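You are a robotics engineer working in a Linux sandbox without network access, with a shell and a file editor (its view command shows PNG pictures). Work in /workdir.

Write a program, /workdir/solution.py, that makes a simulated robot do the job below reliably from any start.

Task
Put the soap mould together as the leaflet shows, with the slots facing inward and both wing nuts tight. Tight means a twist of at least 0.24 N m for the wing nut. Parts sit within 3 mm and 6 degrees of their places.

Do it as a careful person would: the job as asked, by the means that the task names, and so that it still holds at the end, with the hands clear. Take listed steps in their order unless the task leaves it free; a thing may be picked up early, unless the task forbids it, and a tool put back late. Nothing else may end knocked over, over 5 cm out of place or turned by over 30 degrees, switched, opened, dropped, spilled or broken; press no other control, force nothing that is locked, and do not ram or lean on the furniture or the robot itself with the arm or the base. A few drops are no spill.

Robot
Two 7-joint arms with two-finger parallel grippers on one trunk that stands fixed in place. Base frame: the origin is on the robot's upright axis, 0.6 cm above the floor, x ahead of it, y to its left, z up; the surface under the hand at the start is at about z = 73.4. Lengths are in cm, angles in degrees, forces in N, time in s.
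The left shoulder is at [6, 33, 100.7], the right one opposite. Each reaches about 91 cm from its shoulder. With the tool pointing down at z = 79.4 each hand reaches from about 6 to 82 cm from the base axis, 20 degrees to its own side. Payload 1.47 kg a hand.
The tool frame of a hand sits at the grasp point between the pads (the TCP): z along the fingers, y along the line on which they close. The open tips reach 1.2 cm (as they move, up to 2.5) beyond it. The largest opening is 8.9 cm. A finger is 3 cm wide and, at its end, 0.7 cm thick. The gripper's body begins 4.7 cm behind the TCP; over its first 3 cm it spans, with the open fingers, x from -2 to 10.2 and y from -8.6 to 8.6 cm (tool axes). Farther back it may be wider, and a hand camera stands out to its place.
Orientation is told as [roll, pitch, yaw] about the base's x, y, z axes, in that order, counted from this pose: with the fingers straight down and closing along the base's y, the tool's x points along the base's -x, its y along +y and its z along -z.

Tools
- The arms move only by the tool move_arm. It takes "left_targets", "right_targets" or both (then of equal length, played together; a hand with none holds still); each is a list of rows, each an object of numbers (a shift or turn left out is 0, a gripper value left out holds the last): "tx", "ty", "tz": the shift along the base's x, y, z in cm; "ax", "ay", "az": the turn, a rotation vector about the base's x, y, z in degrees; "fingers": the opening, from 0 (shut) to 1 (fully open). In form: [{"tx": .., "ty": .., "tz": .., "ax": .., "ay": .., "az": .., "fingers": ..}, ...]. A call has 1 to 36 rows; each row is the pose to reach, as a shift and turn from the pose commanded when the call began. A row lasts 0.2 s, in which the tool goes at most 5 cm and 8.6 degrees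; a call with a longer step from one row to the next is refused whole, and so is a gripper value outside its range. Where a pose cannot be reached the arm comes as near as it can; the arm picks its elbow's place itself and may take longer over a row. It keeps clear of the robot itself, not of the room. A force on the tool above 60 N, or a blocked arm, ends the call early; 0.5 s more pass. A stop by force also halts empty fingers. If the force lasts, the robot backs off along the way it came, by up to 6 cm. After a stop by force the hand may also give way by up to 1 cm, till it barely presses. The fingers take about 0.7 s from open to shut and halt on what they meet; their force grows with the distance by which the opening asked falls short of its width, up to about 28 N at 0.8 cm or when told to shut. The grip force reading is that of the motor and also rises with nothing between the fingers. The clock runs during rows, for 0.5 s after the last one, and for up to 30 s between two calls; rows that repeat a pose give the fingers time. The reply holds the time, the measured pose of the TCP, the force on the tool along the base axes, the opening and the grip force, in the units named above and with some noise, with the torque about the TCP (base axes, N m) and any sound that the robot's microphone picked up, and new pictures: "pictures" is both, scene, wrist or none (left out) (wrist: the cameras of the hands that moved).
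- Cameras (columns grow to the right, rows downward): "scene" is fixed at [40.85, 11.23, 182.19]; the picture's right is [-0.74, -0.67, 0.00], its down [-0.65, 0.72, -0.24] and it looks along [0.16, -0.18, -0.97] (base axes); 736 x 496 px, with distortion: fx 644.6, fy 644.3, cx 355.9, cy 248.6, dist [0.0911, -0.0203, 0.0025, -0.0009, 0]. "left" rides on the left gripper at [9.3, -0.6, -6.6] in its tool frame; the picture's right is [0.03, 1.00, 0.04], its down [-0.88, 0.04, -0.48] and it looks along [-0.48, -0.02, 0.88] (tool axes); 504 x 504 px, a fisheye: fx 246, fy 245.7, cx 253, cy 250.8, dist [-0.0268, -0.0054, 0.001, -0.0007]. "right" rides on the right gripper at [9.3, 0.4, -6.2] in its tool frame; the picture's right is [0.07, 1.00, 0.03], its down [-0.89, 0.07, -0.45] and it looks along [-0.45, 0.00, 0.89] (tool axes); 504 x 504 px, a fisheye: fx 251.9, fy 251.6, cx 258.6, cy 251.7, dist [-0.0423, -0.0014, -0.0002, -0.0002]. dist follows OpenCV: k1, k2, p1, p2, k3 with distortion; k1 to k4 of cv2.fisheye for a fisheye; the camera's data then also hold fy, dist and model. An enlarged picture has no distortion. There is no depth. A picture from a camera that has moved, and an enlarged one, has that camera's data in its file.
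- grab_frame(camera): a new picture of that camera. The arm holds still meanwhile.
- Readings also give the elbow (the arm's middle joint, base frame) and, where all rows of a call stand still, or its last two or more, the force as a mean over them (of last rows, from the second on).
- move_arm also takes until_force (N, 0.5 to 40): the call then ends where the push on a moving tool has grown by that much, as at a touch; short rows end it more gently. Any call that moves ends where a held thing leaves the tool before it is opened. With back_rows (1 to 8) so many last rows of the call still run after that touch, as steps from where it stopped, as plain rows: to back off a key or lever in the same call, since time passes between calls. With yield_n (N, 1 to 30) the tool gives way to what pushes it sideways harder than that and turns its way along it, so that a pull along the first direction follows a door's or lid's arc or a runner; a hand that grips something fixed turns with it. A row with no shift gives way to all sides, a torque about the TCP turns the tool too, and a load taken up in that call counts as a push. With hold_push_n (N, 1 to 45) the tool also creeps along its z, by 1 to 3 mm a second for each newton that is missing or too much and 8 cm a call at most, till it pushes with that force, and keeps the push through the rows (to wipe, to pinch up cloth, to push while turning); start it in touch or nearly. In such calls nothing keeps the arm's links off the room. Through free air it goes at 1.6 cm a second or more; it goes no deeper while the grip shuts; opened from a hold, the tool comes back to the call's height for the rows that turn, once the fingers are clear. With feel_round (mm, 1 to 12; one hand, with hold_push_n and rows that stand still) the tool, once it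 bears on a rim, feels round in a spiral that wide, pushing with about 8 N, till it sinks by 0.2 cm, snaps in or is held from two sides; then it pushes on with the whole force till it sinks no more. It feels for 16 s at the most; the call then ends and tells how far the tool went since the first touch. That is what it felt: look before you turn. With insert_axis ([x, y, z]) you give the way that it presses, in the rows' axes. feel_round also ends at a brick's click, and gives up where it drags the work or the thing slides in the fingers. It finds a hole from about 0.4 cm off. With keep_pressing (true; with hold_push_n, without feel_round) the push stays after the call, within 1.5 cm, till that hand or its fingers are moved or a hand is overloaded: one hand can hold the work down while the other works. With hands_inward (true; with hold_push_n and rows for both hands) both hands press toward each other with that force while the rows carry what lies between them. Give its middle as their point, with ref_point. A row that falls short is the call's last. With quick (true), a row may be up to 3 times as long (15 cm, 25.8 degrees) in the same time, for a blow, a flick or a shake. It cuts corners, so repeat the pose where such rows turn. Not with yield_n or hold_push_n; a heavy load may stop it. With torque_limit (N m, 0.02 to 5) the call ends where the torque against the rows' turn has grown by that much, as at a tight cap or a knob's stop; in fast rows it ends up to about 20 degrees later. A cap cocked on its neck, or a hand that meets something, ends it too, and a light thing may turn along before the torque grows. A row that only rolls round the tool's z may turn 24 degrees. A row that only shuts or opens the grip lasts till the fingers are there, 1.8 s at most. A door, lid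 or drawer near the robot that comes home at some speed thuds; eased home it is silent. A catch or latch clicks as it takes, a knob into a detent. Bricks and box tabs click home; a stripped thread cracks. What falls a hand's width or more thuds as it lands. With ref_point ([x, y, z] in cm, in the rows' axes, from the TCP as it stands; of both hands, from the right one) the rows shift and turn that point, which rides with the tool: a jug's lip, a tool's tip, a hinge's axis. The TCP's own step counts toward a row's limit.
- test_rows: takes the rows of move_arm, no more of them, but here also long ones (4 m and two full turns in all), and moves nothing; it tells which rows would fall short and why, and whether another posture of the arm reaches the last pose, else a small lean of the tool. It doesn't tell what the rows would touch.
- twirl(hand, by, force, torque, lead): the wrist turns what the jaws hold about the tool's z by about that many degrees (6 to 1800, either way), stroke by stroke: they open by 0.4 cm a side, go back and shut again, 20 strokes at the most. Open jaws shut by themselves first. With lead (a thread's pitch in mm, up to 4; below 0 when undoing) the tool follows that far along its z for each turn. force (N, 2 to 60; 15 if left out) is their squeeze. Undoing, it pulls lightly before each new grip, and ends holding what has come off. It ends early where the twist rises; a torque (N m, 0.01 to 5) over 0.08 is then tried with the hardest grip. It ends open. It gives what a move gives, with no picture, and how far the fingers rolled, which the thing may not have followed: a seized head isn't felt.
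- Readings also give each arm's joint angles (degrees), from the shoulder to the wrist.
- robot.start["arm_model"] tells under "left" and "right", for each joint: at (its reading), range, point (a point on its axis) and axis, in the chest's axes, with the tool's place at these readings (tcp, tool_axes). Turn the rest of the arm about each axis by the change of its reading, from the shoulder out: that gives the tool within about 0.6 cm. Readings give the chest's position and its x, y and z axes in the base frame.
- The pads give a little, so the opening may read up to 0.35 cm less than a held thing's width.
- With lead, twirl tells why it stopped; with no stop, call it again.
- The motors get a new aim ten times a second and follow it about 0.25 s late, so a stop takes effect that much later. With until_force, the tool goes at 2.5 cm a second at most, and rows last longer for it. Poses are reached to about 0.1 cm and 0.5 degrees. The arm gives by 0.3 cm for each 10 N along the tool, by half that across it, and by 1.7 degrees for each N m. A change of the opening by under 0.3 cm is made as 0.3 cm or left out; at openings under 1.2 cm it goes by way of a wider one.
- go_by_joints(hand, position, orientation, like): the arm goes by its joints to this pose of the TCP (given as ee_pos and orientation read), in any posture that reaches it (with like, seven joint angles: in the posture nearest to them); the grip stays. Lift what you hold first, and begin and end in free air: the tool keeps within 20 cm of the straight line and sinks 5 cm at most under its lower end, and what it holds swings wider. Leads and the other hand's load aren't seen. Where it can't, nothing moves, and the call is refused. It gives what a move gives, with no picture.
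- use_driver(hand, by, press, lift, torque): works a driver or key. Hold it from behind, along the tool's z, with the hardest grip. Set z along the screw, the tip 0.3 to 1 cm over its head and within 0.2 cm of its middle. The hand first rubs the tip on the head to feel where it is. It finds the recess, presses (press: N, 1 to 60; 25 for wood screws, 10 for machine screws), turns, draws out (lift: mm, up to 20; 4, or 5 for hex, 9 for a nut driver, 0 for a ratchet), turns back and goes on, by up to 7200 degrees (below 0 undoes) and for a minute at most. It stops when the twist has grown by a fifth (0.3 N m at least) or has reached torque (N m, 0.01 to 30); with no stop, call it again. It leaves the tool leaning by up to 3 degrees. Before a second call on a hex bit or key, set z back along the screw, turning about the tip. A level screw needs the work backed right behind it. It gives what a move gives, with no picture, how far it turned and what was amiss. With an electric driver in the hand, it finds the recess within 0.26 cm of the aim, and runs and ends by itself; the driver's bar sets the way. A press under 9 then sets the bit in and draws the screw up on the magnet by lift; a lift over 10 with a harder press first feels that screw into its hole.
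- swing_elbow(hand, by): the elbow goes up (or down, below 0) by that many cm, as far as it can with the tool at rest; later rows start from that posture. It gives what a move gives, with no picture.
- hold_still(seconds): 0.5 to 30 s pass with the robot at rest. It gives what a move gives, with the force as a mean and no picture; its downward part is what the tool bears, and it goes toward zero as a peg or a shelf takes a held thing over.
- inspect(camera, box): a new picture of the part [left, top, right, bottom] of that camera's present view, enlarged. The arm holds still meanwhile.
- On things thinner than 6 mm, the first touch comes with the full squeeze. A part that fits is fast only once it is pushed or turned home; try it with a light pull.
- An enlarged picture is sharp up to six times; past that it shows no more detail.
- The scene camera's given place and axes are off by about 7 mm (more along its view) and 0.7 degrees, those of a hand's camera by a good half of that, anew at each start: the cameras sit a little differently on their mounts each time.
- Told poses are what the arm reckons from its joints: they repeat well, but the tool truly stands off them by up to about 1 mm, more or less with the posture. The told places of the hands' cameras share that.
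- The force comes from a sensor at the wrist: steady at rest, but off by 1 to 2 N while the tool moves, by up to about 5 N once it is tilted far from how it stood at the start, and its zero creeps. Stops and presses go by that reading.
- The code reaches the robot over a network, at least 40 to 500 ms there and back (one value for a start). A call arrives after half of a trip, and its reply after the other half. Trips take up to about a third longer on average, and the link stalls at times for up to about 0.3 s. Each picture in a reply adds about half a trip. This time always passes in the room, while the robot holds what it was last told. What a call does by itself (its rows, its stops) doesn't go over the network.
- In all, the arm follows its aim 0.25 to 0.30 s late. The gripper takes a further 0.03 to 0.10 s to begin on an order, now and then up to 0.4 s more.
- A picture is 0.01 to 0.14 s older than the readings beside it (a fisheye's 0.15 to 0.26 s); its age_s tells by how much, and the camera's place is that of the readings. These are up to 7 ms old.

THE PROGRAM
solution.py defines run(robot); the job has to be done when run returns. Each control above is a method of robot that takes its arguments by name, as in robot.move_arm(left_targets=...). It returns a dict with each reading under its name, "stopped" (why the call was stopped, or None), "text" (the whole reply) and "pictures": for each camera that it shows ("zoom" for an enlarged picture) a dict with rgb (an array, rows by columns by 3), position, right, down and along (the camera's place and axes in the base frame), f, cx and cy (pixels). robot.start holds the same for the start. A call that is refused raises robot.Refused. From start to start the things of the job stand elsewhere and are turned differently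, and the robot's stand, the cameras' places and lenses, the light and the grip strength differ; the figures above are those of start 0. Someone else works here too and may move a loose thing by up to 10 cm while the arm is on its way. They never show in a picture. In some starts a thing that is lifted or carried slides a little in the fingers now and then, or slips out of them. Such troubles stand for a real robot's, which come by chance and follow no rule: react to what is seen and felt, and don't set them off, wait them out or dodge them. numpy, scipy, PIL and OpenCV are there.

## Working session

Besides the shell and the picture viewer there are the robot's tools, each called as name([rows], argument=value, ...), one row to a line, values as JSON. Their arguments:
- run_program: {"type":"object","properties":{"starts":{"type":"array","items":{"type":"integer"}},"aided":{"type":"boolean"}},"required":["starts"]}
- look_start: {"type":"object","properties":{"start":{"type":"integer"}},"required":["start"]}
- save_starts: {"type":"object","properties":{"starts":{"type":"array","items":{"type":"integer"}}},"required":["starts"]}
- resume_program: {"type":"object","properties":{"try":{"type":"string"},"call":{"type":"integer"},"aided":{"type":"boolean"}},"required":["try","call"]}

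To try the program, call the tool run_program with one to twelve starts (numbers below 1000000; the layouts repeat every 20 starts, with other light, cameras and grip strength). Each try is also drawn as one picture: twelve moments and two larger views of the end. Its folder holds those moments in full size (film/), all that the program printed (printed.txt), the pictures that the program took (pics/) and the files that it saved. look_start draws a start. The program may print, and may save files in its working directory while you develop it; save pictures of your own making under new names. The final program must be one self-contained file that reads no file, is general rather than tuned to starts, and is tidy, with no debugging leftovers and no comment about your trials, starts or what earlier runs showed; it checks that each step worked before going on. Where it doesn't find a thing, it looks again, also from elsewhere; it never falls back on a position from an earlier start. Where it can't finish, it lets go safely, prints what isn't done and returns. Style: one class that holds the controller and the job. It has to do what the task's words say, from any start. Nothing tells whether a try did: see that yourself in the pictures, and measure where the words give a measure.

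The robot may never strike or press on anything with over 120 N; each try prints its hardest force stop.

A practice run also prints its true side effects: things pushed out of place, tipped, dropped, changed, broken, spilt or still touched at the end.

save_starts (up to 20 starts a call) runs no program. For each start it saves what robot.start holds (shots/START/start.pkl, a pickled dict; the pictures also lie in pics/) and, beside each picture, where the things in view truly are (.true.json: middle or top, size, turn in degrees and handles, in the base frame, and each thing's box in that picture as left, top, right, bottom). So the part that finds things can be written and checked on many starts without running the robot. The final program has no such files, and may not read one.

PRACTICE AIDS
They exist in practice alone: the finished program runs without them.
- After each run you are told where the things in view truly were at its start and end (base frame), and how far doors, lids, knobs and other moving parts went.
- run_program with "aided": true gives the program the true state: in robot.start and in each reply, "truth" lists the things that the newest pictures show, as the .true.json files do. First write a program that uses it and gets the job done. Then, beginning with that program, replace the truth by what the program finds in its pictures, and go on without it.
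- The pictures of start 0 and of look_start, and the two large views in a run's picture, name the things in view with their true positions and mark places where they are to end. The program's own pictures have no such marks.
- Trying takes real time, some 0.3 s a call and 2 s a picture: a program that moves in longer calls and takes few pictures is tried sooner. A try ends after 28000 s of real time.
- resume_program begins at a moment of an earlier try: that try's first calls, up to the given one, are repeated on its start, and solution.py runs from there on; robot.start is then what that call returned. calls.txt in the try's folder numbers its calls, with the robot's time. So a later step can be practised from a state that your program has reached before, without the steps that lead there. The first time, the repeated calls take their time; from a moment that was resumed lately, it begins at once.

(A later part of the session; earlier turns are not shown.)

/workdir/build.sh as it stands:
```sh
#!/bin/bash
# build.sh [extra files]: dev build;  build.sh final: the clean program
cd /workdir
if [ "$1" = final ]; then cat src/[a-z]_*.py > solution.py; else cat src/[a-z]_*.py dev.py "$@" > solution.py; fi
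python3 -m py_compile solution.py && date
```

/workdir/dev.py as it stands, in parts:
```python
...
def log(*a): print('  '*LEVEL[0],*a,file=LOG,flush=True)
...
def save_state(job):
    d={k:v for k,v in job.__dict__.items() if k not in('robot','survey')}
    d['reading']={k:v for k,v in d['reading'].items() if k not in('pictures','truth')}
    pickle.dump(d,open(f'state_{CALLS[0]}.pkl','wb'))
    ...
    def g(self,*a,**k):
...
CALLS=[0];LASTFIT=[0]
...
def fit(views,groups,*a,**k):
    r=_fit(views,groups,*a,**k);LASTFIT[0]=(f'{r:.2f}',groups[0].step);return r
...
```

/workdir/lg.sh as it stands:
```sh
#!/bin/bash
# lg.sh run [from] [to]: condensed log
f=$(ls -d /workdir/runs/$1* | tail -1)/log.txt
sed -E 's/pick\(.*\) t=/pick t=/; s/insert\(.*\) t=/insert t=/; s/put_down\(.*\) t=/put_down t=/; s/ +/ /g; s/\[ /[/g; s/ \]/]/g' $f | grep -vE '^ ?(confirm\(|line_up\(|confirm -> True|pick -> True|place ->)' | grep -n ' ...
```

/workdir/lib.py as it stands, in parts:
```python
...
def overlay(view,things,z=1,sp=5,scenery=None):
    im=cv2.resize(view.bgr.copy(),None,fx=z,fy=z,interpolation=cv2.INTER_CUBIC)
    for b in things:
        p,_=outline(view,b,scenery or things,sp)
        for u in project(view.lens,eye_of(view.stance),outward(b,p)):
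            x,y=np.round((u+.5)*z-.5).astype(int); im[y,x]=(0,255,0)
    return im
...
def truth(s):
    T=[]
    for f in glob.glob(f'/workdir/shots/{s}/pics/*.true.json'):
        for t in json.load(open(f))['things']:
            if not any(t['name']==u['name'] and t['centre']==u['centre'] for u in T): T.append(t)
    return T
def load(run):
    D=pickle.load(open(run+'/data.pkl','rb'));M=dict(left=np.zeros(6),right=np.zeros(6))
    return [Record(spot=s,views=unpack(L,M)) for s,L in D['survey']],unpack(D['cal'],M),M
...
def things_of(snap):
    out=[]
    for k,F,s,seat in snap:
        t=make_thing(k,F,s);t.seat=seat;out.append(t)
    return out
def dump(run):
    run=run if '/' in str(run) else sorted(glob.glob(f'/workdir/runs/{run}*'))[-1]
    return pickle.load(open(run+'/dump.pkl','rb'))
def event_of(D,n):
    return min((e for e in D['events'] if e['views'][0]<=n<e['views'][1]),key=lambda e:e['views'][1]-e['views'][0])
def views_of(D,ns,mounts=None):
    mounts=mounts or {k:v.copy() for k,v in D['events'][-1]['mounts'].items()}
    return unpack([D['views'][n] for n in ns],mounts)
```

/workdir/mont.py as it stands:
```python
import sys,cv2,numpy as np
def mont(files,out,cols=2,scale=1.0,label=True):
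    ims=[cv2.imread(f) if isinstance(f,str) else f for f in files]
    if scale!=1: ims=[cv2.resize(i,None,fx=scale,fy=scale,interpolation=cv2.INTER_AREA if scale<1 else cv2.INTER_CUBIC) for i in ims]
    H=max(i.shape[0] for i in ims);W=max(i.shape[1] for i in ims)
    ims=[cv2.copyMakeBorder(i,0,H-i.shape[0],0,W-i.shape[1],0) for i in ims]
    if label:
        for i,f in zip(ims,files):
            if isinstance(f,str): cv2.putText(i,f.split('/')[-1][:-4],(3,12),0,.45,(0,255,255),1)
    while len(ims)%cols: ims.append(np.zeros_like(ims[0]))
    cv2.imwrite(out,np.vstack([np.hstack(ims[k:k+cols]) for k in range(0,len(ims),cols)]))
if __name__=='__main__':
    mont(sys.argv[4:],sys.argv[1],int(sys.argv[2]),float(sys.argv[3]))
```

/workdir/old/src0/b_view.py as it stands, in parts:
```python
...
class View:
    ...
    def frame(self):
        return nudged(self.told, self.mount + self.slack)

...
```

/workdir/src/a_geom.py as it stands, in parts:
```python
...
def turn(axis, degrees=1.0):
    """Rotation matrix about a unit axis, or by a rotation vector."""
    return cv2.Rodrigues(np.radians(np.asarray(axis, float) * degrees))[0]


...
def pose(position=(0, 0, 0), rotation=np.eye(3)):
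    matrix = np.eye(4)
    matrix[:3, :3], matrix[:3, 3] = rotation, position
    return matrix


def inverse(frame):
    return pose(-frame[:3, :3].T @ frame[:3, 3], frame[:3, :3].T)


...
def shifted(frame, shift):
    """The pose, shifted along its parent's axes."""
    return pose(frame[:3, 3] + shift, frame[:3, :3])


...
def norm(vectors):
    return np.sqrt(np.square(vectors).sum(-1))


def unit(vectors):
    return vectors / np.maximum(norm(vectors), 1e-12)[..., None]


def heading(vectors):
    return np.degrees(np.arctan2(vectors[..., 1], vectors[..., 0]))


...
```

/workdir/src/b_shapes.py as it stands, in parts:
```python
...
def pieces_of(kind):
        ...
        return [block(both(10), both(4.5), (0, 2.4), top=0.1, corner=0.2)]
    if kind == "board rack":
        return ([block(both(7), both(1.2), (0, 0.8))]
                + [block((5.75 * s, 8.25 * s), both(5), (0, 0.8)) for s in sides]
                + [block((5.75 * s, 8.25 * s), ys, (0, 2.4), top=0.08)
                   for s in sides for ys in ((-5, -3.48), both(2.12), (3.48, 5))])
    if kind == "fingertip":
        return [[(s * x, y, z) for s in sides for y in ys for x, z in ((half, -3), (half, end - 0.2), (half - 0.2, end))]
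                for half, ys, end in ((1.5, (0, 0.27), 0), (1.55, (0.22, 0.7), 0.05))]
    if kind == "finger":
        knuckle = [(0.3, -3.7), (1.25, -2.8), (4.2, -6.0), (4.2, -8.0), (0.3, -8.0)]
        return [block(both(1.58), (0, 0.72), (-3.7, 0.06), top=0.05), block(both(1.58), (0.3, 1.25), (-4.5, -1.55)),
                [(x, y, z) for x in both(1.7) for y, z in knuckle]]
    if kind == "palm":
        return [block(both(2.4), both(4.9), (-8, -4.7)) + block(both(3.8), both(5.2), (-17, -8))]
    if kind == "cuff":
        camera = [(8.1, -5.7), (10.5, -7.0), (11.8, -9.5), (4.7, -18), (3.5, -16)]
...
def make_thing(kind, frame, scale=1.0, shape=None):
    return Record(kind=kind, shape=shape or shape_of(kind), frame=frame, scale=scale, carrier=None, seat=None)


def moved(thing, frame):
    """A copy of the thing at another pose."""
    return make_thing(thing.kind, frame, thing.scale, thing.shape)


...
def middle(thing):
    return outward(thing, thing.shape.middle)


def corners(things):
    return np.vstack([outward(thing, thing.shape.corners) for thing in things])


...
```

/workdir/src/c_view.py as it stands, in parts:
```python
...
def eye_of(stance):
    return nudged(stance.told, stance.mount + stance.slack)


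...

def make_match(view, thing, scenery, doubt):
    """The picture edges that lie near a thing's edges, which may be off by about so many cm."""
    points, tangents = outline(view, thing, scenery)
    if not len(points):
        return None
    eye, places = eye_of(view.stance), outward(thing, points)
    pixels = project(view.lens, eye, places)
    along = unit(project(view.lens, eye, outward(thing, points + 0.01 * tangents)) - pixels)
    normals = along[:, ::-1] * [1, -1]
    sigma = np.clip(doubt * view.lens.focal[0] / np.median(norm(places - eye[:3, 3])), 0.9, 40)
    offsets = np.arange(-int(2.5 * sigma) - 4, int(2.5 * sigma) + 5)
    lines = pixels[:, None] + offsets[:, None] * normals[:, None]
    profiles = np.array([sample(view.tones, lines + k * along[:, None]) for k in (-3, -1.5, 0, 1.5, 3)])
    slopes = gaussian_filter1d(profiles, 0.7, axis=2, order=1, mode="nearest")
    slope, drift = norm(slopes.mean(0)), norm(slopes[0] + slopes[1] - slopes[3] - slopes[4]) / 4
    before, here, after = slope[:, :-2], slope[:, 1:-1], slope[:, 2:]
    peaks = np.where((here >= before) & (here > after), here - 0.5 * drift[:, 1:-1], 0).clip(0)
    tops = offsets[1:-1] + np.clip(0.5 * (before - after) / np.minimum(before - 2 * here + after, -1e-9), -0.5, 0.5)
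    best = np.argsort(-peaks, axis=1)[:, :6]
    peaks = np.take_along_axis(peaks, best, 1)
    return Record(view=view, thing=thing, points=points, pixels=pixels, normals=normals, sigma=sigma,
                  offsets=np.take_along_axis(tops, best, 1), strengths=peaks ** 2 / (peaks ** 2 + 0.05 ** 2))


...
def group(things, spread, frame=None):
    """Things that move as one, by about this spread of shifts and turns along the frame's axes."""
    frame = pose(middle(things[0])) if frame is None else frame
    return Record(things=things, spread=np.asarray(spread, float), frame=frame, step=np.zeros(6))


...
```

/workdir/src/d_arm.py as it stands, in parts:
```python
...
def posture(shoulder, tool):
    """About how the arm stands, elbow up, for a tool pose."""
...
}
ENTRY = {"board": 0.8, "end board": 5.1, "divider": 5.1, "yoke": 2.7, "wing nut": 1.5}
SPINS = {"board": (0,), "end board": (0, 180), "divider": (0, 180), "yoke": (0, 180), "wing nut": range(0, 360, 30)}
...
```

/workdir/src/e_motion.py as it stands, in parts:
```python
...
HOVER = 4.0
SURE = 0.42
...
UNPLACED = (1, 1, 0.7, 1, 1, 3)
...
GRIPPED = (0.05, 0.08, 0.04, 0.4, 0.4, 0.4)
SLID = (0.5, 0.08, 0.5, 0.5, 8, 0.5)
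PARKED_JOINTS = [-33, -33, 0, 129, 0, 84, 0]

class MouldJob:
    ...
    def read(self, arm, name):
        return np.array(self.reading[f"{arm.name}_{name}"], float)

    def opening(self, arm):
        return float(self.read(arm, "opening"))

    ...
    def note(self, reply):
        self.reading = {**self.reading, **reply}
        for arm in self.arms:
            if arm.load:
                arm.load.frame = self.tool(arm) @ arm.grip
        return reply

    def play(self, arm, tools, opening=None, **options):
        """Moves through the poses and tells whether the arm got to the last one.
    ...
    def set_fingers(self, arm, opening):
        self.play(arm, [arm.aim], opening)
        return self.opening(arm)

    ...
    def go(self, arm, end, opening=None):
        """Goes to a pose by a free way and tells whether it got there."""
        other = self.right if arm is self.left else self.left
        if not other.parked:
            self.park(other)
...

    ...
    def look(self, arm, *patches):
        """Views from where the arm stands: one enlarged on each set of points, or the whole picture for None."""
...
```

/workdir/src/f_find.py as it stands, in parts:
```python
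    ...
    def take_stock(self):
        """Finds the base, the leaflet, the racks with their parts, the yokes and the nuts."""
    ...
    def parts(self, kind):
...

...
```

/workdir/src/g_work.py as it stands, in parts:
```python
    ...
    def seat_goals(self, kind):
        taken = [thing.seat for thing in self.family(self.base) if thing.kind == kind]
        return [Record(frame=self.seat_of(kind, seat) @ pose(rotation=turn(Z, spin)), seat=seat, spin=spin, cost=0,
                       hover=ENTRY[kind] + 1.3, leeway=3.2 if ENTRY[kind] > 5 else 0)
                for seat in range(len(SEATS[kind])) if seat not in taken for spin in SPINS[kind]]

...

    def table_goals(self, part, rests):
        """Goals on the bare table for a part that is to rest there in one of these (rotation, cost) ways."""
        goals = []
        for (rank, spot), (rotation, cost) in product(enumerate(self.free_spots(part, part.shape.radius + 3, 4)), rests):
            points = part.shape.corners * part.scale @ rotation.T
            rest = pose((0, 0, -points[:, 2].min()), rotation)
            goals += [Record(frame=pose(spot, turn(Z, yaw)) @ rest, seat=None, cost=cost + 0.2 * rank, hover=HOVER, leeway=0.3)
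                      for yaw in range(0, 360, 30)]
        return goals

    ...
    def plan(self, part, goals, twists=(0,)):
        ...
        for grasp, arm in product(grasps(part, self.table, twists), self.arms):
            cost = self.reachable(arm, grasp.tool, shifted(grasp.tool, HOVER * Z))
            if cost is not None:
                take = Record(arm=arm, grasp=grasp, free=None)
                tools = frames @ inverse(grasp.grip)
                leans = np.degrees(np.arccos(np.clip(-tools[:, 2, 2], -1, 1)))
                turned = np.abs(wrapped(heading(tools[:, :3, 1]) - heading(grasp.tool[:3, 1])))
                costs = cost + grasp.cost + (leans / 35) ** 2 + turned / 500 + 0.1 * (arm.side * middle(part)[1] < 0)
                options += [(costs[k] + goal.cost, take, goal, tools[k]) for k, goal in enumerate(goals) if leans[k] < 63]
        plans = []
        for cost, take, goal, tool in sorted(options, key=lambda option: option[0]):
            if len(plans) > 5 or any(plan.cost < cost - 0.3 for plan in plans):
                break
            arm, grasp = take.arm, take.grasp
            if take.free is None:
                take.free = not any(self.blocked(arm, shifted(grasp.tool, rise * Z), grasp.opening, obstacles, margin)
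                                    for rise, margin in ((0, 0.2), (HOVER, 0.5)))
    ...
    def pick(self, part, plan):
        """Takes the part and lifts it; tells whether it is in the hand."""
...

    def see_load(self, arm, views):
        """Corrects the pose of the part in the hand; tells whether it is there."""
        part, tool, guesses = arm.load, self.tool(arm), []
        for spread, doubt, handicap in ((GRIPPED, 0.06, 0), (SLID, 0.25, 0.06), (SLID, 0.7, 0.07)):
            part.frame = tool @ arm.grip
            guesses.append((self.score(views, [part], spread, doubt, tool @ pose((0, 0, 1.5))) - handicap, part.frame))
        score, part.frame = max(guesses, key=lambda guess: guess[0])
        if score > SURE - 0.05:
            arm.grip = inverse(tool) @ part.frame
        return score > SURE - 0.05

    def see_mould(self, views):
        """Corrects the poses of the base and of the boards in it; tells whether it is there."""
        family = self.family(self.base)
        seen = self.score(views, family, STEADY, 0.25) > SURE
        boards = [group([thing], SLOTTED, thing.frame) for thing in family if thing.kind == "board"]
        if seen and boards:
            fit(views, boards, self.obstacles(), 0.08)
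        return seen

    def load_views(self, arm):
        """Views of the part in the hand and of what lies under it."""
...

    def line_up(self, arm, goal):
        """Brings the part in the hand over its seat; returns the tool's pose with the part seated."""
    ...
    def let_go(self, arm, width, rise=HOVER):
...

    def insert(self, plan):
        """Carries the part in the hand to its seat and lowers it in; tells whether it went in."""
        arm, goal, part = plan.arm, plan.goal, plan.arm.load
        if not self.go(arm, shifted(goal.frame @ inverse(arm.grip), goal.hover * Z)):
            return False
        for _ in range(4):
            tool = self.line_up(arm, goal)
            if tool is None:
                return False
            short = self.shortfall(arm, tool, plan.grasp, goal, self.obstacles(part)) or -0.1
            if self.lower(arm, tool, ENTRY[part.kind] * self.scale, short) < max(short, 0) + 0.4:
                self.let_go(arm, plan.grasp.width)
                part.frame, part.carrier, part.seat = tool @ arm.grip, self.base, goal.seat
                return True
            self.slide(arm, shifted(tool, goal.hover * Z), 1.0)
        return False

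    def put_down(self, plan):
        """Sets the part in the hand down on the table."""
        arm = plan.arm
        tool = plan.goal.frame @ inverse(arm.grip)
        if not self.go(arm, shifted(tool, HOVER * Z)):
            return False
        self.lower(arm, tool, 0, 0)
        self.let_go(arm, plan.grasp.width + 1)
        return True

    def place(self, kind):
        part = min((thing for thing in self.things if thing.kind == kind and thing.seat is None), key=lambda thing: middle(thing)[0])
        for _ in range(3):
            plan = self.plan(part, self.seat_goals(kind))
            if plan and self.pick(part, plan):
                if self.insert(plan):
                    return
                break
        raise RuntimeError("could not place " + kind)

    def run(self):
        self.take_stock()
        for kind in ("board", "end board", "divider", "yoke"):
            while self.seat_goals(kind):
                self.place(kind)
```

```bash
cd /workdir && cat > t2.py <<'E'
exec(open('/workdir/lib.py').read())
s=9
S,C,M=load(f'runs/010_start{s}')
T=truth(s); tb=[t for t in T if t['name']=='mould base'][0]
for t in T: print(t['name'],t['size'])
sc=tb['size'][0]/33;tab=73.81
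for hand in ('left','right'):
  for rs in (True,False):
    M[hand][:]=0
    V=[v for v in C if v.hand==hand]
    for v in V: v.stance.slack[:]=0
    b=make_thing('base',pose((*tb['centre'][:2],tab),turn(Z,tb['yaw'])),sc)
    for d in (0.6,0.3,0.1): r=fit(V,[group([b],UNPLACED)],[],d,[M[hand]],rescale=rs)
    print(hand,rs,r,b.frame[:3,3],b.scale,M[hand],np.abs([v.stance.slack for v in V]).max(0))
print([ (v.stance.told[:3,3].round(0)) for v in C[::2]])
E
python3 t2.py
```

```text
mould base [32.8, 11.4, 9.8]
slotted board [30.3, 1.2, 5.9]
end board [1.0, 6.2, 5.0]
wooden yoke [2.2, 10.2, 2.4]
slotted board [30.3, 1.2, 5.9]
end board [1.0, 6.2, 5.0]
wooden yoke [2.2, 10.2, 2.4]
white divider [0.3, 6.2, 6.8]
white divider [0.3, 6.2, 6.8]
white divider [0.3, 6.2, 6.8]
wing nut [3.8, 1.6, 2.2]
wing nut [3.8, 1.6, 2.2]
board rack [16.3, 10.0, 2.4]
leaflet [42.4, 19.4, 26.8]
divider rack [19.9, 9.0, 2.4]
unwrapped soap [5.4, 5.3, 4.9]
left True 0.76553958970586 [41.016  7.511 73.842] 1.0037521561381904 [-0.298  0.256  0.023  0.502 -0.019  0.073] [0.012 0.021 0.028 0.015 0.011 0.026]
left False 0.7656619524695306 [41.018  7.512 73.879] 0.9939393939393939 [-0.296  0.13   0.303  0.505 -0.02   0.074] [0.012 0.025 0.028 0.011 0.012 0.025]
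right True 0.7558210349169046 [41.047  7.486 73.836] 1.0154435948748222 [ 0.232 -0.361 -0.15  -0.124  0.214  0.062] [0.023 0.018 0.01  0.02  0.023 0.055]
right False 0.756546876383321 [41.047  7.488 73.903] 0.9939393939393939 [ 0.21  -0.572  0.502 -0.127  0.211  0.066] [0.023 0.03  0.01  0.03  0.024 0.056]
[array([ 44.,  -5., 106.]), array([ 41.,   8., 110.]), array([ 40.,  22., 106.]), array([ 40.,   8., 109.]), array([ 29.,   3., 106.]), array([ 41.,   8., 109.]), array([ 56.,  10., 105.]), array([ 41.,   9., 109.])]
```

```bash
cd /workdir && cat > t2.py <<'E'
exec(open('/workdir/lib.py').read())
D=dump('013');ims=[]
for n in (59,61,62):
    v=views_of(D,[n])[0];e=event_of(D,n)
    T=[t for t in things_of(e['before'] if n>59 else e['after']) if t.kind=='divider']
    im=overlay(v,T,2,3); h=im.shape[1]//2
    ims.append(im[:,h-250:h+250] if n>59 else im)
cv2.imwrite('v/a.png',np.hstack(ims))
E
python3 t2.py; ./lg.sh 013 3 7
```

```text
3: sight_fingers(right) t=102 call=68 cpu=7
4: sight_fingers -> None [-0.01 0.06 -0.53 -0.2 -0.28 -0.44] base z 73.61 step ('0.48', array([-0.02, -0. , -0.05, -0. , 0. , -0.]))
5: sight_fingers(left) t=160 call=100 cpu=10
6: sight_fingers -> None [0.3 0.33 0.17 -0.14 0.26 0.06] base z 73.64 step ('0.48', array([-0.02, 0.02, -0.17, -0. , 0. , -0.]))
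7: calibrate -> None table 73.52 scale 0.9945 [0.3 0.33 0.17 -0.14 0.26 0.06] [-0.01 0.06 -0.53 -0.2 -0.28 -0.44] base<[52.98 -5.73 73.52][0. 0. 74.9]>
```

View /workdir/v/a.png

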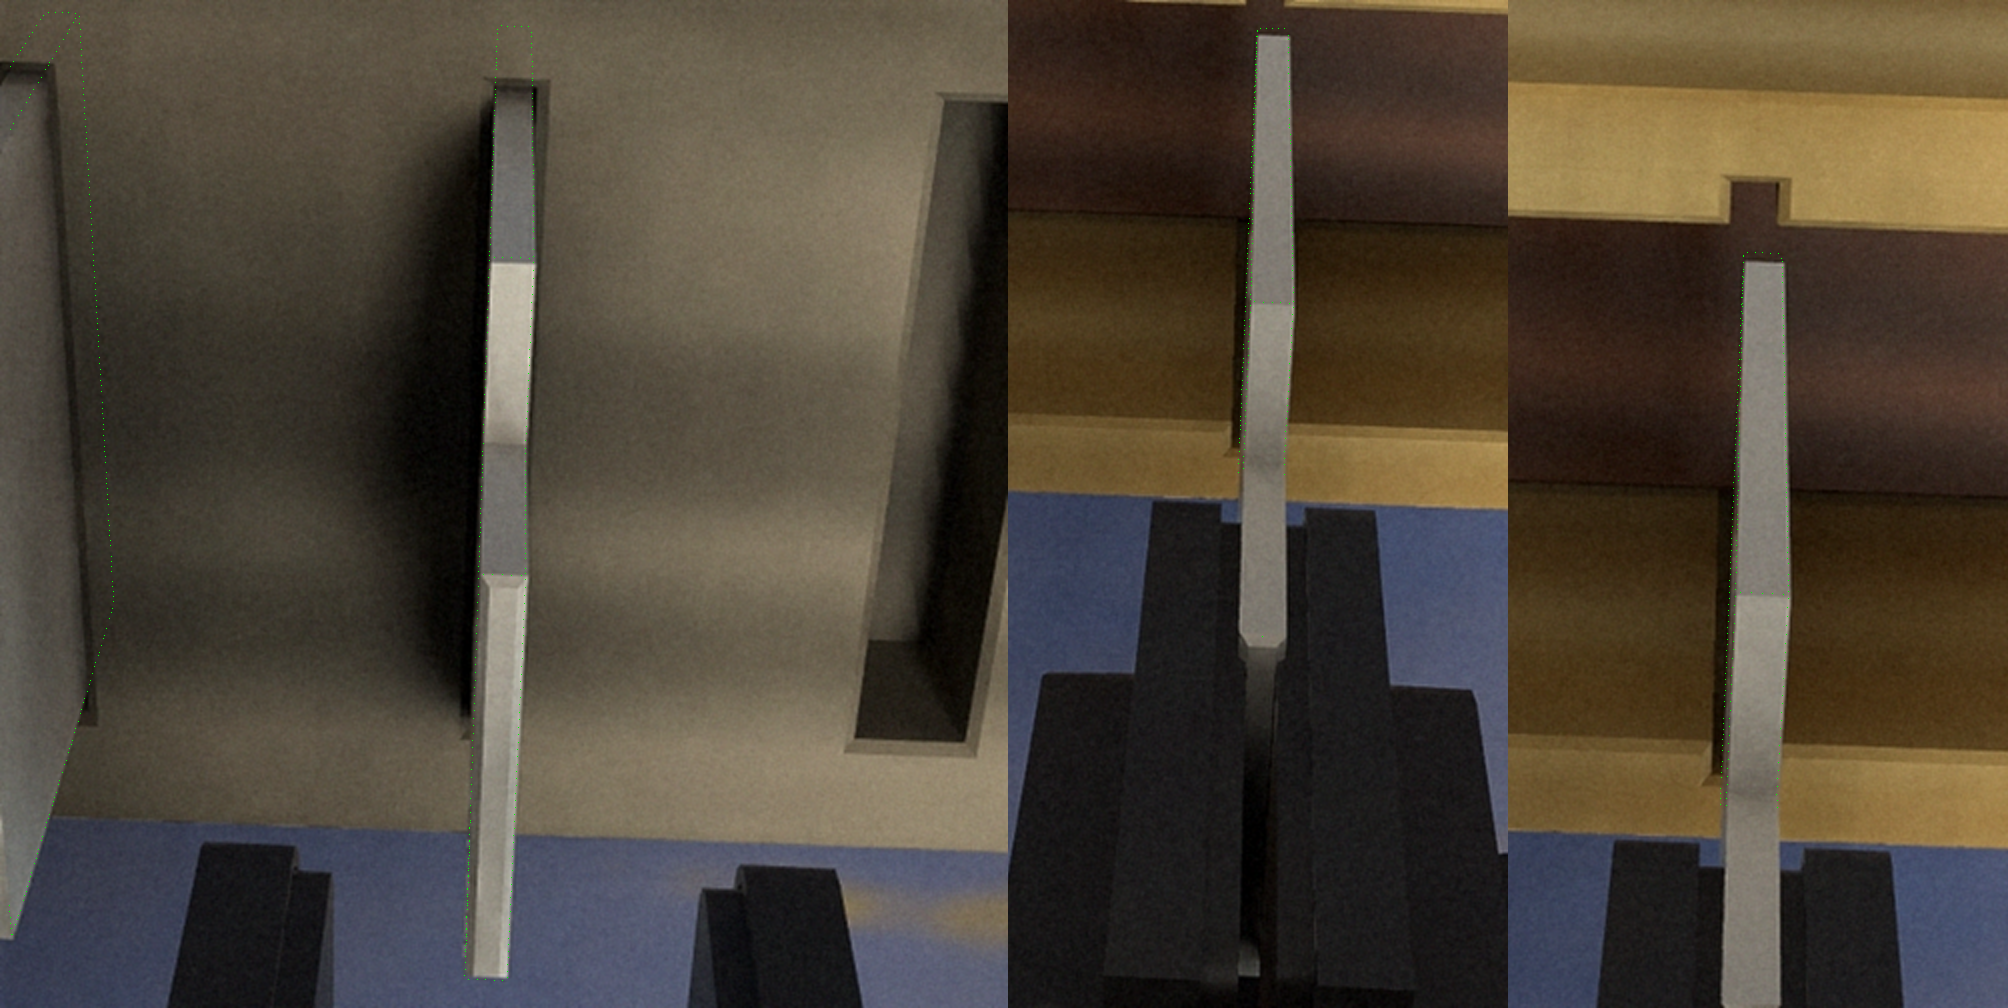

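```bash
cd /workdir && python3 - <<'E'
p='src/b_shapes.py';s=open(p).read()
s=s.replace("((1.5, (0, 0.27), 0), (1.55, (0.22, 0.7), 0.05))","((1.5, (0, 0.27), -0.1), (1.55, (0.22, 0.7), -0.05))")
open(p,'w').write(s)
p='src/c_view.py';s=open(p).read()
s=s.replace('''def make_match(''','''def parallax(view, thing, frame):
    """How far, across the lines of sight, a thing's corners would seem to move if it took another pose."""
    eye, places = eye_of(view.stance)[:3, 3], corners([thing])
    return norm(np.cross(corners([moved(thing, frame)]) - places, unit(places - eye))).mean()


def make_match(''')
open(p,'w').write(s)
p='src/d_arm.py';s=open(p).read()
s=s.replace('"wing nut": 1.5}','"wing nut": 1.3}').replace('"yoke": 2.7','"yoke": 2.7')
open(p,'w').write(s)
p='src/g_work.py';s=open(p).read()
a=s.index("    def see_load");b=s.index("    def see_mould")
s=s[:a]+'''    def see_load(self, arm, views):
        """Corrects the pose of the part in the hand; tells whether it is there."""
        part, tool, guesses = arm.load, self.tool(arm), []
        for spread, doubt in ((GRIPPED, 0.1), (SLID, 0.25), (SLID, 0.7)):
            part.frame = tool @ arm.grip
            score = self.score(views, [part], spread, doubt, tool @ pose((0, 0, 1.5)))
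            if not guesses or parallax(views[0], part, tool @ arm.grip) > 0.2:
                guesses.append((score - 0.05 * bool(guesses), part.frame))
        score, part.frame = max(guesses, key=lambda guess: guess[0])
        if score > SURE - 0.05:
            arm.grip = inverse(tool) @ part.frame
        return score > SURE - 0.05

'''+s[b:]
s=s.replace("< max(short, 0) + 0.4","< max(short, 0) + min(0.8, ENTRY[part.kind] / 2)")
s=s.replace("""hover=ENTRY[kind] + 1.3, leeway=3.2 if ENTRY[kind] > 5 else 0)""","""hover=ENTRY[kind] + 1.3, leeway=3.2 if ENTRY[kind] > 5 else 0, lean=8 if kind == "wing nut" else 50)""")
s=s.replace("""            goals += [Record(frame=pose(spot, turn(Z, yaw)) @ rest, seat=None, cost=cost + 0.2 * rank, hover=HOVER, leeway=0.3)
""","""            goals += [Record(frame=pose(spot, turn(Z, yaw)) @ rest, seat=None, cost=cost + 0.2 * rank, hover=HOVER, leeway=0.3, lean=63)
""")
s=s.replace("if leans[k] < 63]","if leans[k] < goal.lean]")
s=s.replace("""    def table_goals(self, part, rests):
        \"\"\"Goals on the bare table for a part that is to rest there in one of these (rotation, cost) ways.\"\"\"
        goals = []
""","""    def table_goals(self, part):
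        \"\"\"Goals on the bare table for a part that is to stand there; a nut rights itself from a small tilt.\"\"\"
        tilts = (0, -10, 10, -20, 20) if part.kind == "wing nut" else (0,)
        goals, rests = [], [(turn(X, tilt), (tilt / 14) ** 2) for tilt in tilts]
""")
a=s.index("    def place(self")
s=s[:a]+'''    def place(self, kind):
        part = min((thing for thing in self.things if thing.kind == kind and thing.seat is None), key=lambda thing: middle(thing)[0])
        for _ in range(5):
            plan = self.plan(part, self.seat_goals(kind)) or self.plan(part, self.table_goals(part), TWISTS)
            if plan and self.pick(part, plan):
                if plan.goal.seat is None:
                    self.put_down(plan)
                elif self.insert(plan):
                    return
                else:
                    break
        raise RuntimeError("could not place " + kind)

    def run(self):
        self.take_stock()
        for kind in ("board", "end board", "divider", "yoke"):
            while self.seat_goals(kind):
                self.place(kind)
'''
s=s.replace("""        self.let_go(arm, plan.grasp.width + 1)
        return True""","""        part = self.let_go(arm, plan.grasp.width + 1)
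        part.frame = pose((*part.frame[:2, 3], self.table), turn(Z, heading(part.frame[:3, 0])))
        return True""")
open(p,'w').write(s)
p='src/e_motion.py';s=open(p).read()
s=s.replace("PARKED_JOINTS","TWISTS = (0, -15, 15, -30, 30, -45, 45)\nPARKED_JOINTS",1)
open(p,'w').write(s)
E
cat > x1.py <<'E'
def EXPERIMENT(j):
    j.run()
    part=min(j.parts('wing nut'),key=lambda t:middle(t)[0])
    plan=j.plan(part,j.table_goals(part))
    j.pick(part,plan)
    j.load_views(plan.arm)
    j.put_down(plan)
    j.look(plan.arm,None,corners([part]))
E
./build.sh x1.py
```

```text
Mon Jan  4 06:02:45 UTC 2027
```

run_program(starts=[0])

```text
start 0: the program ran to its end; ended at 542 s after 292 calls; force stops 0; side effects: none; picture: runs/014_start0/film.png
truly, at the start (base frame, cm): mould base middle [53.0, -5.7, 78.3], turned -105.0 degrees; slotted board middle [66.4, -1.3, 77.2], turned -102.0 degrees; end board middle [60.7, 32.2, 76.5], turned 88.0 degrees; wooden yoke middle [60.8, -30.0, 74.6], turned 154.0 degrees; slotted board middle [71.9, -2.5, 77.2], turned -102.0 degrees; end board middle [60.0, 16.3, 76.5], turned 88.0 degrees; wooden yoke middle [71.9, -24.3, 74.6], turned -180.0 degrees; white divider middle [60.5, 28.2, 77.4], turned 88.0 degrees; white divider middle [60.3, 24.2, 77.4], turned 88.0 degrees; white divider middle [60.2, 20.3, 77.4], turned 88.0 degrees; wing nut middle [70.5, -41.4, 74.2], turned 58.0 degrees; wing nut middle [55.5, -27.7, 74.2], turned -12.0 degrees; divider rack middle [60.3, 24.2, 74.6], turned -92.0 degrees; board rack middle [69.1, -1.9, 74.6], turned -102.0 degrees
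truly, at the end (base frame, cm): mould base middle [53.0, -5.7, 78.3], turned -105.0 degrees; slotted board middle [49.7, -4.8, 77.7], turned -105.0 degrees; end board middle [49.8, -17.2, 78.1], turned 75.0 degrees; wooden yoke middle [49.4, -19.1, 80.6], turned 74.0 degrees; slotted board middle [56.2, -6.6, 77.7], turned 75.0 degrees; end board middle [56.1, 5.7, 78.1], turned 75.0 degrees; wooden yoke middle [56.7, 7.6, 80.6], turned -105.0 degrees; white divider middle [51.5, -11.3, 79.0], turned 75.0 degrees; white divider middle [54.5, -0.2, 79.0], turned 75.0 degrees; white divider middle [53.0, -5.7, 79.0], turned 75.0 degrees; wing nut middle [70.5, -41.4, 74.2], turned 58.0 degrees; wing nut middle [52.0, -45.9, 74.5], turned -2.0 degrees; unwrapped soap middle [91.3, -51.0, 75.8], turned -56.0 degrees
```

```bash
cd /workdir && ./lg.sh 014 | grep -E 'calibrate ->|sight_f.*->|lower|plan ->|set_fingers -> [03]|2[0-9]\.[0-9]*$' | cut -c1-160; ./lg.sh 014 | tail -42 | grep -v '^[0-9]*: *!'; ls runs/014_start0/*.pkl
```

```text
4: sight_fingers -> None [-0.02 0.11 -0.62 -0.19 -0.28 -0.46] base z 73.44 step ('0.49', array([-0.01, -0. , 0.03, -0. , 0. , -0.]))
6: sight_fingers -> None [0.31 0.44 0.02 -0.1 0.23 0.07] base z 73.39 step ('0.48', array([-0.02, 0.01, 0.05, -0. , 0. , 0.]))
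7: calibrate -> None table 73.45 scale 0.9949 [0.31 0.44 0.02 -0.1 0.23 0.07] [-0.02 0.11 -0.62 -0.19 -0.28 -0.46] base<[52.97 -5.73 73.45][-0. 0. 74.9]>
24: plan -> plan(right pt[0. 0. 4.7] at<[66.4 -1.59 80.47][0.4 -10. 77.9]> to<[49.68 -5.12 81.03][-0. -10. 74.9]> seat 1 cost 0.33) 
37: lower -> 0.432 entry 0.80 short -0.10 F [-0.4 -0.7 0.4] off [-0.04 -0.05] [0.04 -0.61 -0.04]
43: lower -> -0.0245 entry 0.80 short -0.10 F [0.4 -0.2 0.6] off [-0.03 -0.] [-0.01 0.26 -0.07]
47: plan -> plan(right pt[4.5 0. 4.7] at<[70.87 -7.1 80.45][-0. -10. 78.]> to<[57.4 -1.97 81.][0.3 -10.3 -105.2]> seat 0 cost 1.13) 
58: lower -> -0.0241 entry 0.80 short -0.10 F [0.2 0. 2.7] off [0.05 -0.02] [-0.22 0.09 -0.13]
62: plan -> plan(left pt[0. -2.15 4.35] at<[62.12 16.18 80.15][-0.1 0. 177.6]> to<[58.12 5.16 81.73][-0.2 0.1 164.7]> seat 1 cost 0.90) 
73: lower -> 1.79 entry 5.07 short 1.80 F [-0.2 -0.2 -0.1] off [0.02 0.02] [0.02 0.04 -0.17]
77: plan -> plan(left pt[0. 2.15 4.35] at<[58.53 32.27 80.15][0.1 0. 177.5]> to<[47.81 -16.61 81.75][0.1 0. 164.8]> seat 0 cost 0.99) 
88: lower -> 1.79 entry 5.07 short 1.80 F [-0.2 -0.2 0.1] off [0. -0.01] [0.24 -0.22 0.16]
92: plan -> plan(left pt[0. 0. 6.] at<[60.13 20.25 81.76][0. 0. 177.6]> to<[52.95 -5.69 83.43][0.2 0.3 164.7]> seat 0 cost 0.03) 
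96: set_fingers -> 0.29 
103: lower -> 0.0149 entry 5.07 short -0.10 F [-0.7 0.1 2.3] off [0. 0.02] [0.15 -0.07 -0.08]
107: plan -> plan(left pt[0. 0. 6.] at<[60.34 24.28 81.8][0.1 0. 177.7]> to<[54.46 -0.14 83.38][0.3 0.2 164.8]> seat 2 cost 0.03) 
111: set_fingers -> 0.29 
118: lower -> 0.0771 entry 5.07 short -0.10 F [-1.2 0.5 3.3] off [0.07 -0.01] [-0.22 0.09 -0.1]
122: plan -> plan(left pt[0. 0. 6.] at<[60.5 28.25 81.82][0.1 0. 177.8]> to<[51.45 -11.27 83.43][0.2 0.3 164.7]> seat 1 cost 0.06) 
126: set_fingers -> 0.29 
133: lower -> 0.0458 entry 5.07 short -0.10 F [-0.4 0.3 2.4] off [0.05 0.03] [0.05 -0.13 0.29]
137: plan -> plan(right pt[0. 0. 1.9] at<[60.8 -29.95 77.34][-0.2 0. -116.]> to<[49.34 -19.1 83.51][0.2 0.1 164.8]> seat 0 cost 0.16) 
147: lower -> -0.0689 entry 2.69 short -0.10 F [0.4 0.1 0.8] off [0.02 -0.] [-0.03 -0.22 0.18]
151: plan -> plan(right pt[0. 1. 1.9] at<[71.82 -23.05 77.77][-0. -30. -89.6]> to<[55.42 8.01 83.78][-0.2 -30. -15.1]> seat 1 cost 2.37) 
161: lower -> 0.011 entry 2.69 short -0.10 F [-0.1 0.4 3.] off [0.04 0.04] [-0.14 -0.25 -0.1]
164: plan -> plan(right pt[0. 0. 1.7] at<[55.3 -28.81 76.48][0. 40. -101.]> to<[52. -44.16 76.13][-0. -40. -90.]> seat None cost 3.31) 
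167: set_fingers -> 3.76 
171: lower -> 0.171 entry 0.00 short 0.00 F [0.4 -0.4 1.3] off [-0.1 0.03] [0.06 0.29 0.08]
132: line_up -> <[51.44 -11.27 83.37][180. -0.3 -15.3]> 
133: lower -> 0.0458 entry 5.07 short -0.10 F [-0.4 0.3 2.4] off [0.05 0.03] [0.05 -0.13 0.29]
134: set_fingers -> 1.01 
135: insert -> True 
136: place(yoke) t=436 call=234 cpu=44
137: plan -> plan(right pt[0. 0. 1.9] at<[60.8 -29.95 77.34][-0.2 0. -116.]> to<[49.34 -19.1 83.51][0.2 0.1 164.8]> seat 0 cost 0.16) 
138: pick t=436 call=234 cpu=44
139: score [v76 v77] yoke 1 0.67 sup 0.67 n 549 moved [-0.04 -0.01 0.07] [-0.34 -0.01 0.3]
140: set_fingers -> 2.2 
141: insert t=461 call=245 cpu=44
142: score [v78 v79 v80] yoke 1 0.73 sup 0.73 n 752 moved [-0.02 0.03 -0.05] [0.34 0.2 0.12]
143: score [v78 v79 v80] yoke 1 0.74 sup 0.74 n 750 moved [-0.02 0.04 -0.05] [0.39 0.26 0.12]
144: score [v78 v79 v80] yoke 1 0.50 sup 0.50 n 757 moved [-0.08 -0.16 0.28] [6.06 0.35 1.03]
145: score [v78 v79 v80] base 8 0.60 sup 0.59 n 704 moved [0. 0.02 -0.05] [0.04 -0.03 0.01]
146: line_up -> <[49.36 -19.1 83.47][-180. -0.5 -15.3]> 
147: lower -> -0.0689 entry 2.69 short -0.10 F [0.4 0.1 0.8] off [0.02 -0.] [-0.03 -0.22 0.18]
148: set_fingers -> 2.92 
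149: insert -> True 
150: place(yoke) t=477 call=253 cpu=46
151: plan -> plan(right pt[0. 1. 1.9] at<[71.82 -23.05 77.77][-0. -30. -89.6]> to<[55.42 8.01 83.78][-0.2 -30. -15.1]> seat 1 cost 2.37) 
152: pick t=477 call=253 cpu=46
153: score [v81 v82] yoke 1 0.59 sup 0.59 n 550 moved [0.02 -0. 0.02] [0.17 -0.04 0.06]
154: set_fingers -> 2.2 
155: insert t=493 call=262 cpu=46
156: score [v83 v84 v85] yoke 1 0.62 sup 0.62 n 786 moved [-0.02 -0.03 0.01] [-0.15 0.12 0.25]
157: score [v83 v84 v85] yoke 1 0.62 sup 0.62 n 784 moved [-0.02 -0.05 0.] [-0.19 0.18 0.26]
158: score [v83 v84 v85] yoke 1 0.62 sup 0.62 n 784 moved [-0.03 -0.05 0.] [-0.19 0.21 0.26]
159: score [v83 v84 v85] base 9 0.53 sup 0.52 n 401 moved [0.01 -0.15 -0.17] [0.66 -0.68 0.2]
160: line_up -> <[55.54 7.88 83.81][179.3 29.2 164.4]> 
161: lower -> 0.011 entry 2.69 short -0.10 F [-0.1 0.4 3.] off [0.04 0.04] [-0.14 -0.25 -0.1]
162: set_fingers -> 2.92 
163: insert -> True 
164: plan -> plan(right pt[0. 0. 1.7] at<[55.3 -28.81 76.48][0. 40. -101.]> to<[52. -44.16 76.13][-0. -40. -90.]> seat None cost 3.31) 
165: pick t=511 call=271 cpu=47
166: score [v86 v87] wing nut 1 0.75 sup 0.75 n 356 moved [0.05 -0.08 -0.02] [-0.32 -0.87 0.01]
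167: set_fingers -> 3.76 
168: put_down t=528 call=284 cpu=48
170: play short <[52. -44.17 76.12][0. -40.1 -90.]> at <[52.03 -44.15 76.29][-0. -39.8 -90.1]> [0.4 -0.4 1.3] [33.8 30.1 -35. 127. -40.8 36.7 -52.4]
171: lower -> 0.171 entry 0.00 short 0.00 F [0.4 -0.4 1.3] off [-0.1 0.03] [0.06 0.29 0.08]
172: set_fingers -> 5.44 
173: put_down -> True 
runs/014_start0/dump.pkl
runs/014_start0/state_103.pkl
runs/014_start0/state_128.pkl
runs/014_start0/state_147.pkl
runs/014_start0/state_166.pkl
runs/014_start0/state_183.pkl
runs/014_start0/state_200.pkl
runs/014_start0/state_217.pkl
runs/014_start0/state_234.pkl
runs/014_start0/state_253.pkl
runs/014_start0/state_271.pkl
runs/014_start0/state_280.pkl
runs/014_start0/state_289.pkl
```

View /workdir/runs/014_start0/film.png

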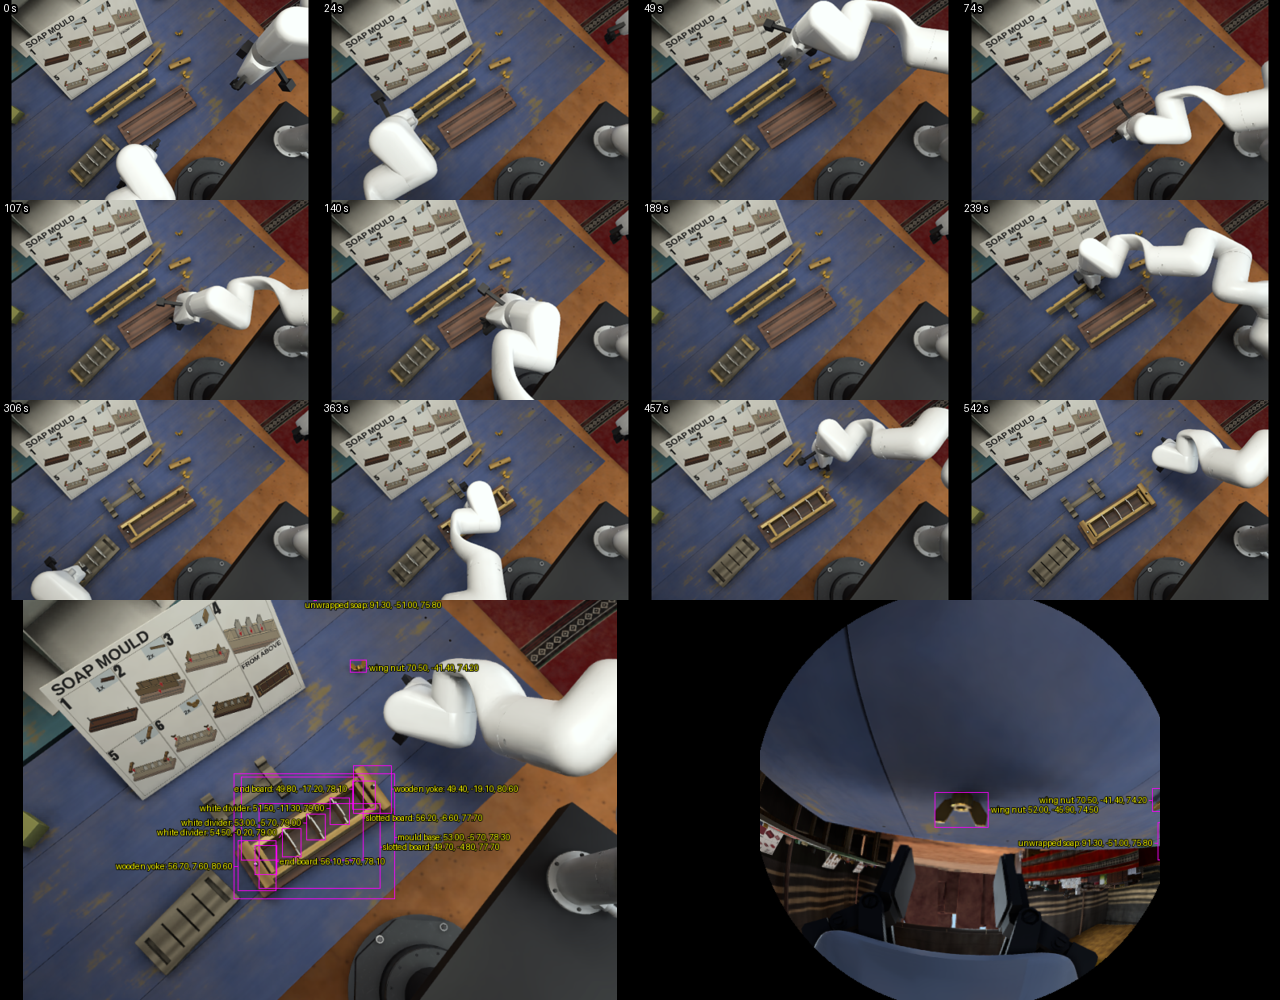

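```bash
cd /workdir && ./lg.sh 014 25 44 | cut -c1-200; cat > x1.py <<'E'
RESUME=('014_start0',289)
def EXPERIMENT(j):
    part=min(j.parts('wing nut'),key=lambda t:middle(t)[0])
    goals=[g for g in j.seat_goals('wing nut') if g.seat==0]
    plan=j.plan(part,goals)
    assert j.pick(part,plan)
    arm=plan.arm
    gs=[g for g in goals if 60<posture(arm.shoulder,g.frame@inverse(arm.grip)).roll<120]
    goal=gs[0]
    assert j.go(arm,shifted(goal.frame@inverse(arm.grip),goal.hover*Z))
    tool=j.line_up(arm,goal)
    def st(tag):
        t=j.tool(arm);log(tag,'h',round(t[2,3]-tool[2,3],2),'xy',t[:2,3]-tool[:2,3],'F',j.read(arm,'force'),'T',j.read(arm,'torque').round(3),'open',j.opening(arm),'j7',j.read(arm,'joint angles')[6],'t',j.reading['t'])
    st('hover')
    j.play(arm,[shifted(tool,h*Z) for h in np.arange(2.2,0.2,-0.1)],until_force=3)
    st('touch')
    j.load_views(arm)
    save_state(j); log('saved',CALLS[0])
    pickle.dump(tool,open('tool.pkl','wb'))
    for k in range(3):
        for q in range(4):
            r=j.note(j.robot.move_arm(right_targets=[dict(az=-22.5),dict(az=-45)],hold_push_n=4,torque_limit=0.3))
            st(f'turn {k} {q}')
        arm.aim=j.tool(arm)
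        j.set_fingers(arm,5)
        j.note(j.robot.move_arm(right_targets=[dict(az=22.5*i) for i in range(1,9)]))
        j.look(arm,corners([part]))
        arm.aim=j.tool(arm)
        j.set_fingers(arm,0)
        st('regrip')
E
./build.sh x1.py
```

```text
25: pick t=167 call=103 cpu=29
26: score [v38 v39] board rack 3 0.57 sup 0.45 n 578 moved [0. -0.01 -0.02] [-0.46 0.17 0.02]
27: score [v38 v39] board 1 0.58 sup 0.58 n 915 moved [0.05 0.05 0.04] [0.47 -0.3 -0.]
28: set_fingers -> 1.21 
29: insert t=206 call=113 cpu=29
30: score [v40 v41 v42] board 1 0.67 sup 0.67 n 1299 moved [-0.01 -0. -0.02] [0.23 0.24 0.08]
31: score [v40 v41 v42] board 1 0.67 sup 0.67 n 1304 moved [-0.02 0.01 -0.03] [0.35 0.26 0.08]
32: score [v40 v41 v42] board 1 0.67 sup 0.67 n 1308 moved [-0.03 0.01 -0.04] [0.35 0.26 0.08]
33: score [v40 v41 v42] base 1 0.71 sup 0.71 n 1311 moved [0.01 -0. -0.04] [-0.17 0.04 0.06]
34: line_up -> <[49.69 -5.09 80.95][180. 9.7 -105.1]> 
35: ! 120 stopped in row 17 (right hand): the force on the tool changed by as much as was asked; the commanded pose now lies on the row's line, as far along as the tool g
36: play short <[49.69 -5.09 80.85][0. -9.7 74.9]> at <[49.73 -5.14 81.38][0. -10.3 74.9]> [-0.4 -0.7 0.4] [7.7 19.3 23.2 124.2 -0.2 30.8 134.5]
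37: lower -> 0.432 entry 0.80 short -0.10 F [-0.4 -0.7 0.4] off [-0.04 -0.05] [0.04 -0.61 -0.04]
38: score [v43 v44 v45] board 1 0.67 sup 0.67 n 1298 moved [-0.03 0.03 0.] [0.21 0.12 0.08]
39: score [v43 v44 v45] board 1 0.67 sup 0.67 n 1302 moved [-0.03 0.04 -0.] [0.32 0.14 0.08]
40: score [v43 v44 v45] board 1 0.67 sup 0.67 n 1309 moved [-0.03 0.04 0.] [0.35 0.13 0.08]
41: score [v43 v44 v45] base 1 0.71 sup 0.71 n 1295 moved [0.02 -0.01 -0.] [-0.15 0.02 -0.05]
42: line_up -> <[49.68 -5.08 80.93][179.9 9.6 -105.3]> 
43: lower -> -0.0245 entry 0.80 short -0.10 F [0.4 -0.2 0.6] off [-0.03 -0.] [-0.01 0.26 -0.07]
44: set_fingers -> 1.93 
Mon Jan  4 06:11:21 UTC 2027
```

resume_program(try="014_start0", call=289)

```text
start 0: the program ran to its end; ended at 618 s after 57 calls; force stops 0; side effects: mould nut is still touched; picture: runs/015_start0/film.png
truly, at the start (base frame, cm): mould base middle [53.0, -5.7, 78.3], turned -105.0 degrees; slotted board middle [66.4, -1.3, 77.2], turned -102.0 degrees; end board middle [60.7, 32.2, 76.5], turned 88.0 degrees; wooden yoke middle [60.8, -30.0, 74.6], turned 154.0 degrees; slotted board middle [71.9, -2.5, 77.2], turned -102.0 degrees; end board middle [60.0, 16.3, 76.5], turned 88.0 degrees; wooden yoke middle [71.9, -24.3, 74.6], turned -180.0 degrees; white divider middle [60.5, 28.2, 77.4], turned 88.0 degrees; white divider middle [60.3, 24.2, 77.4], turned 88.0 degrees; white divider middle [60.2, 20.3, 77.4], turned 88.0 degrees; wing nut middle [70.5, -41.4, 74.2], turned 58.0 degrees; wing nut middle [55.5, -27.7, 74.2], turned -12.0 degrees; divider rack middle [60.3, 24.2, 74.6], turned -92.0 degrees; board rack middle [69.1, -1.9, 74.6], turned -102.0 degrees
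truly, at the end (base frame, cm): mould base middle [53.0, -5.7, 78.3], turned -105.0 degrees; slotted board middle [49.7, -4.8, 77.7], turned -105.0 degrees; end board middle [49.8, -17.2, 78.1], turned 75.0 degrees; wooden yoke middle [49.4, -19.1, 80.6], turned 74.0 degrees; slotted board middle [56.2, -6.6, 77.7], turned 75.0 degrees; end board middle [56.1, 5.7, 78.1], turned 75.0 degrees; wooden yoke middle [56.7, 7.6, 80.6], turned -105.0 degrees; white divider middle [51.5, -11.3, 79.0], turned 74.0 degrees; white divider middle [54.5, -0.2, 79.0], turned 75.0 degrees; white divider middle [53.0, -5.7, 79.0], turned 75.0 degrees; wing nut middle [70.5, -41.4, 74.2], turned 58.0 degrees; wing nut middle [49.3, -19.1, 83.3], turned 14.0 degrees; board rack middle [69.1, -1.9, 74.6], turned -102.0 degrees; leaflet middle [90.5, -10.3, 87.2], turned -102.0 degrees
```

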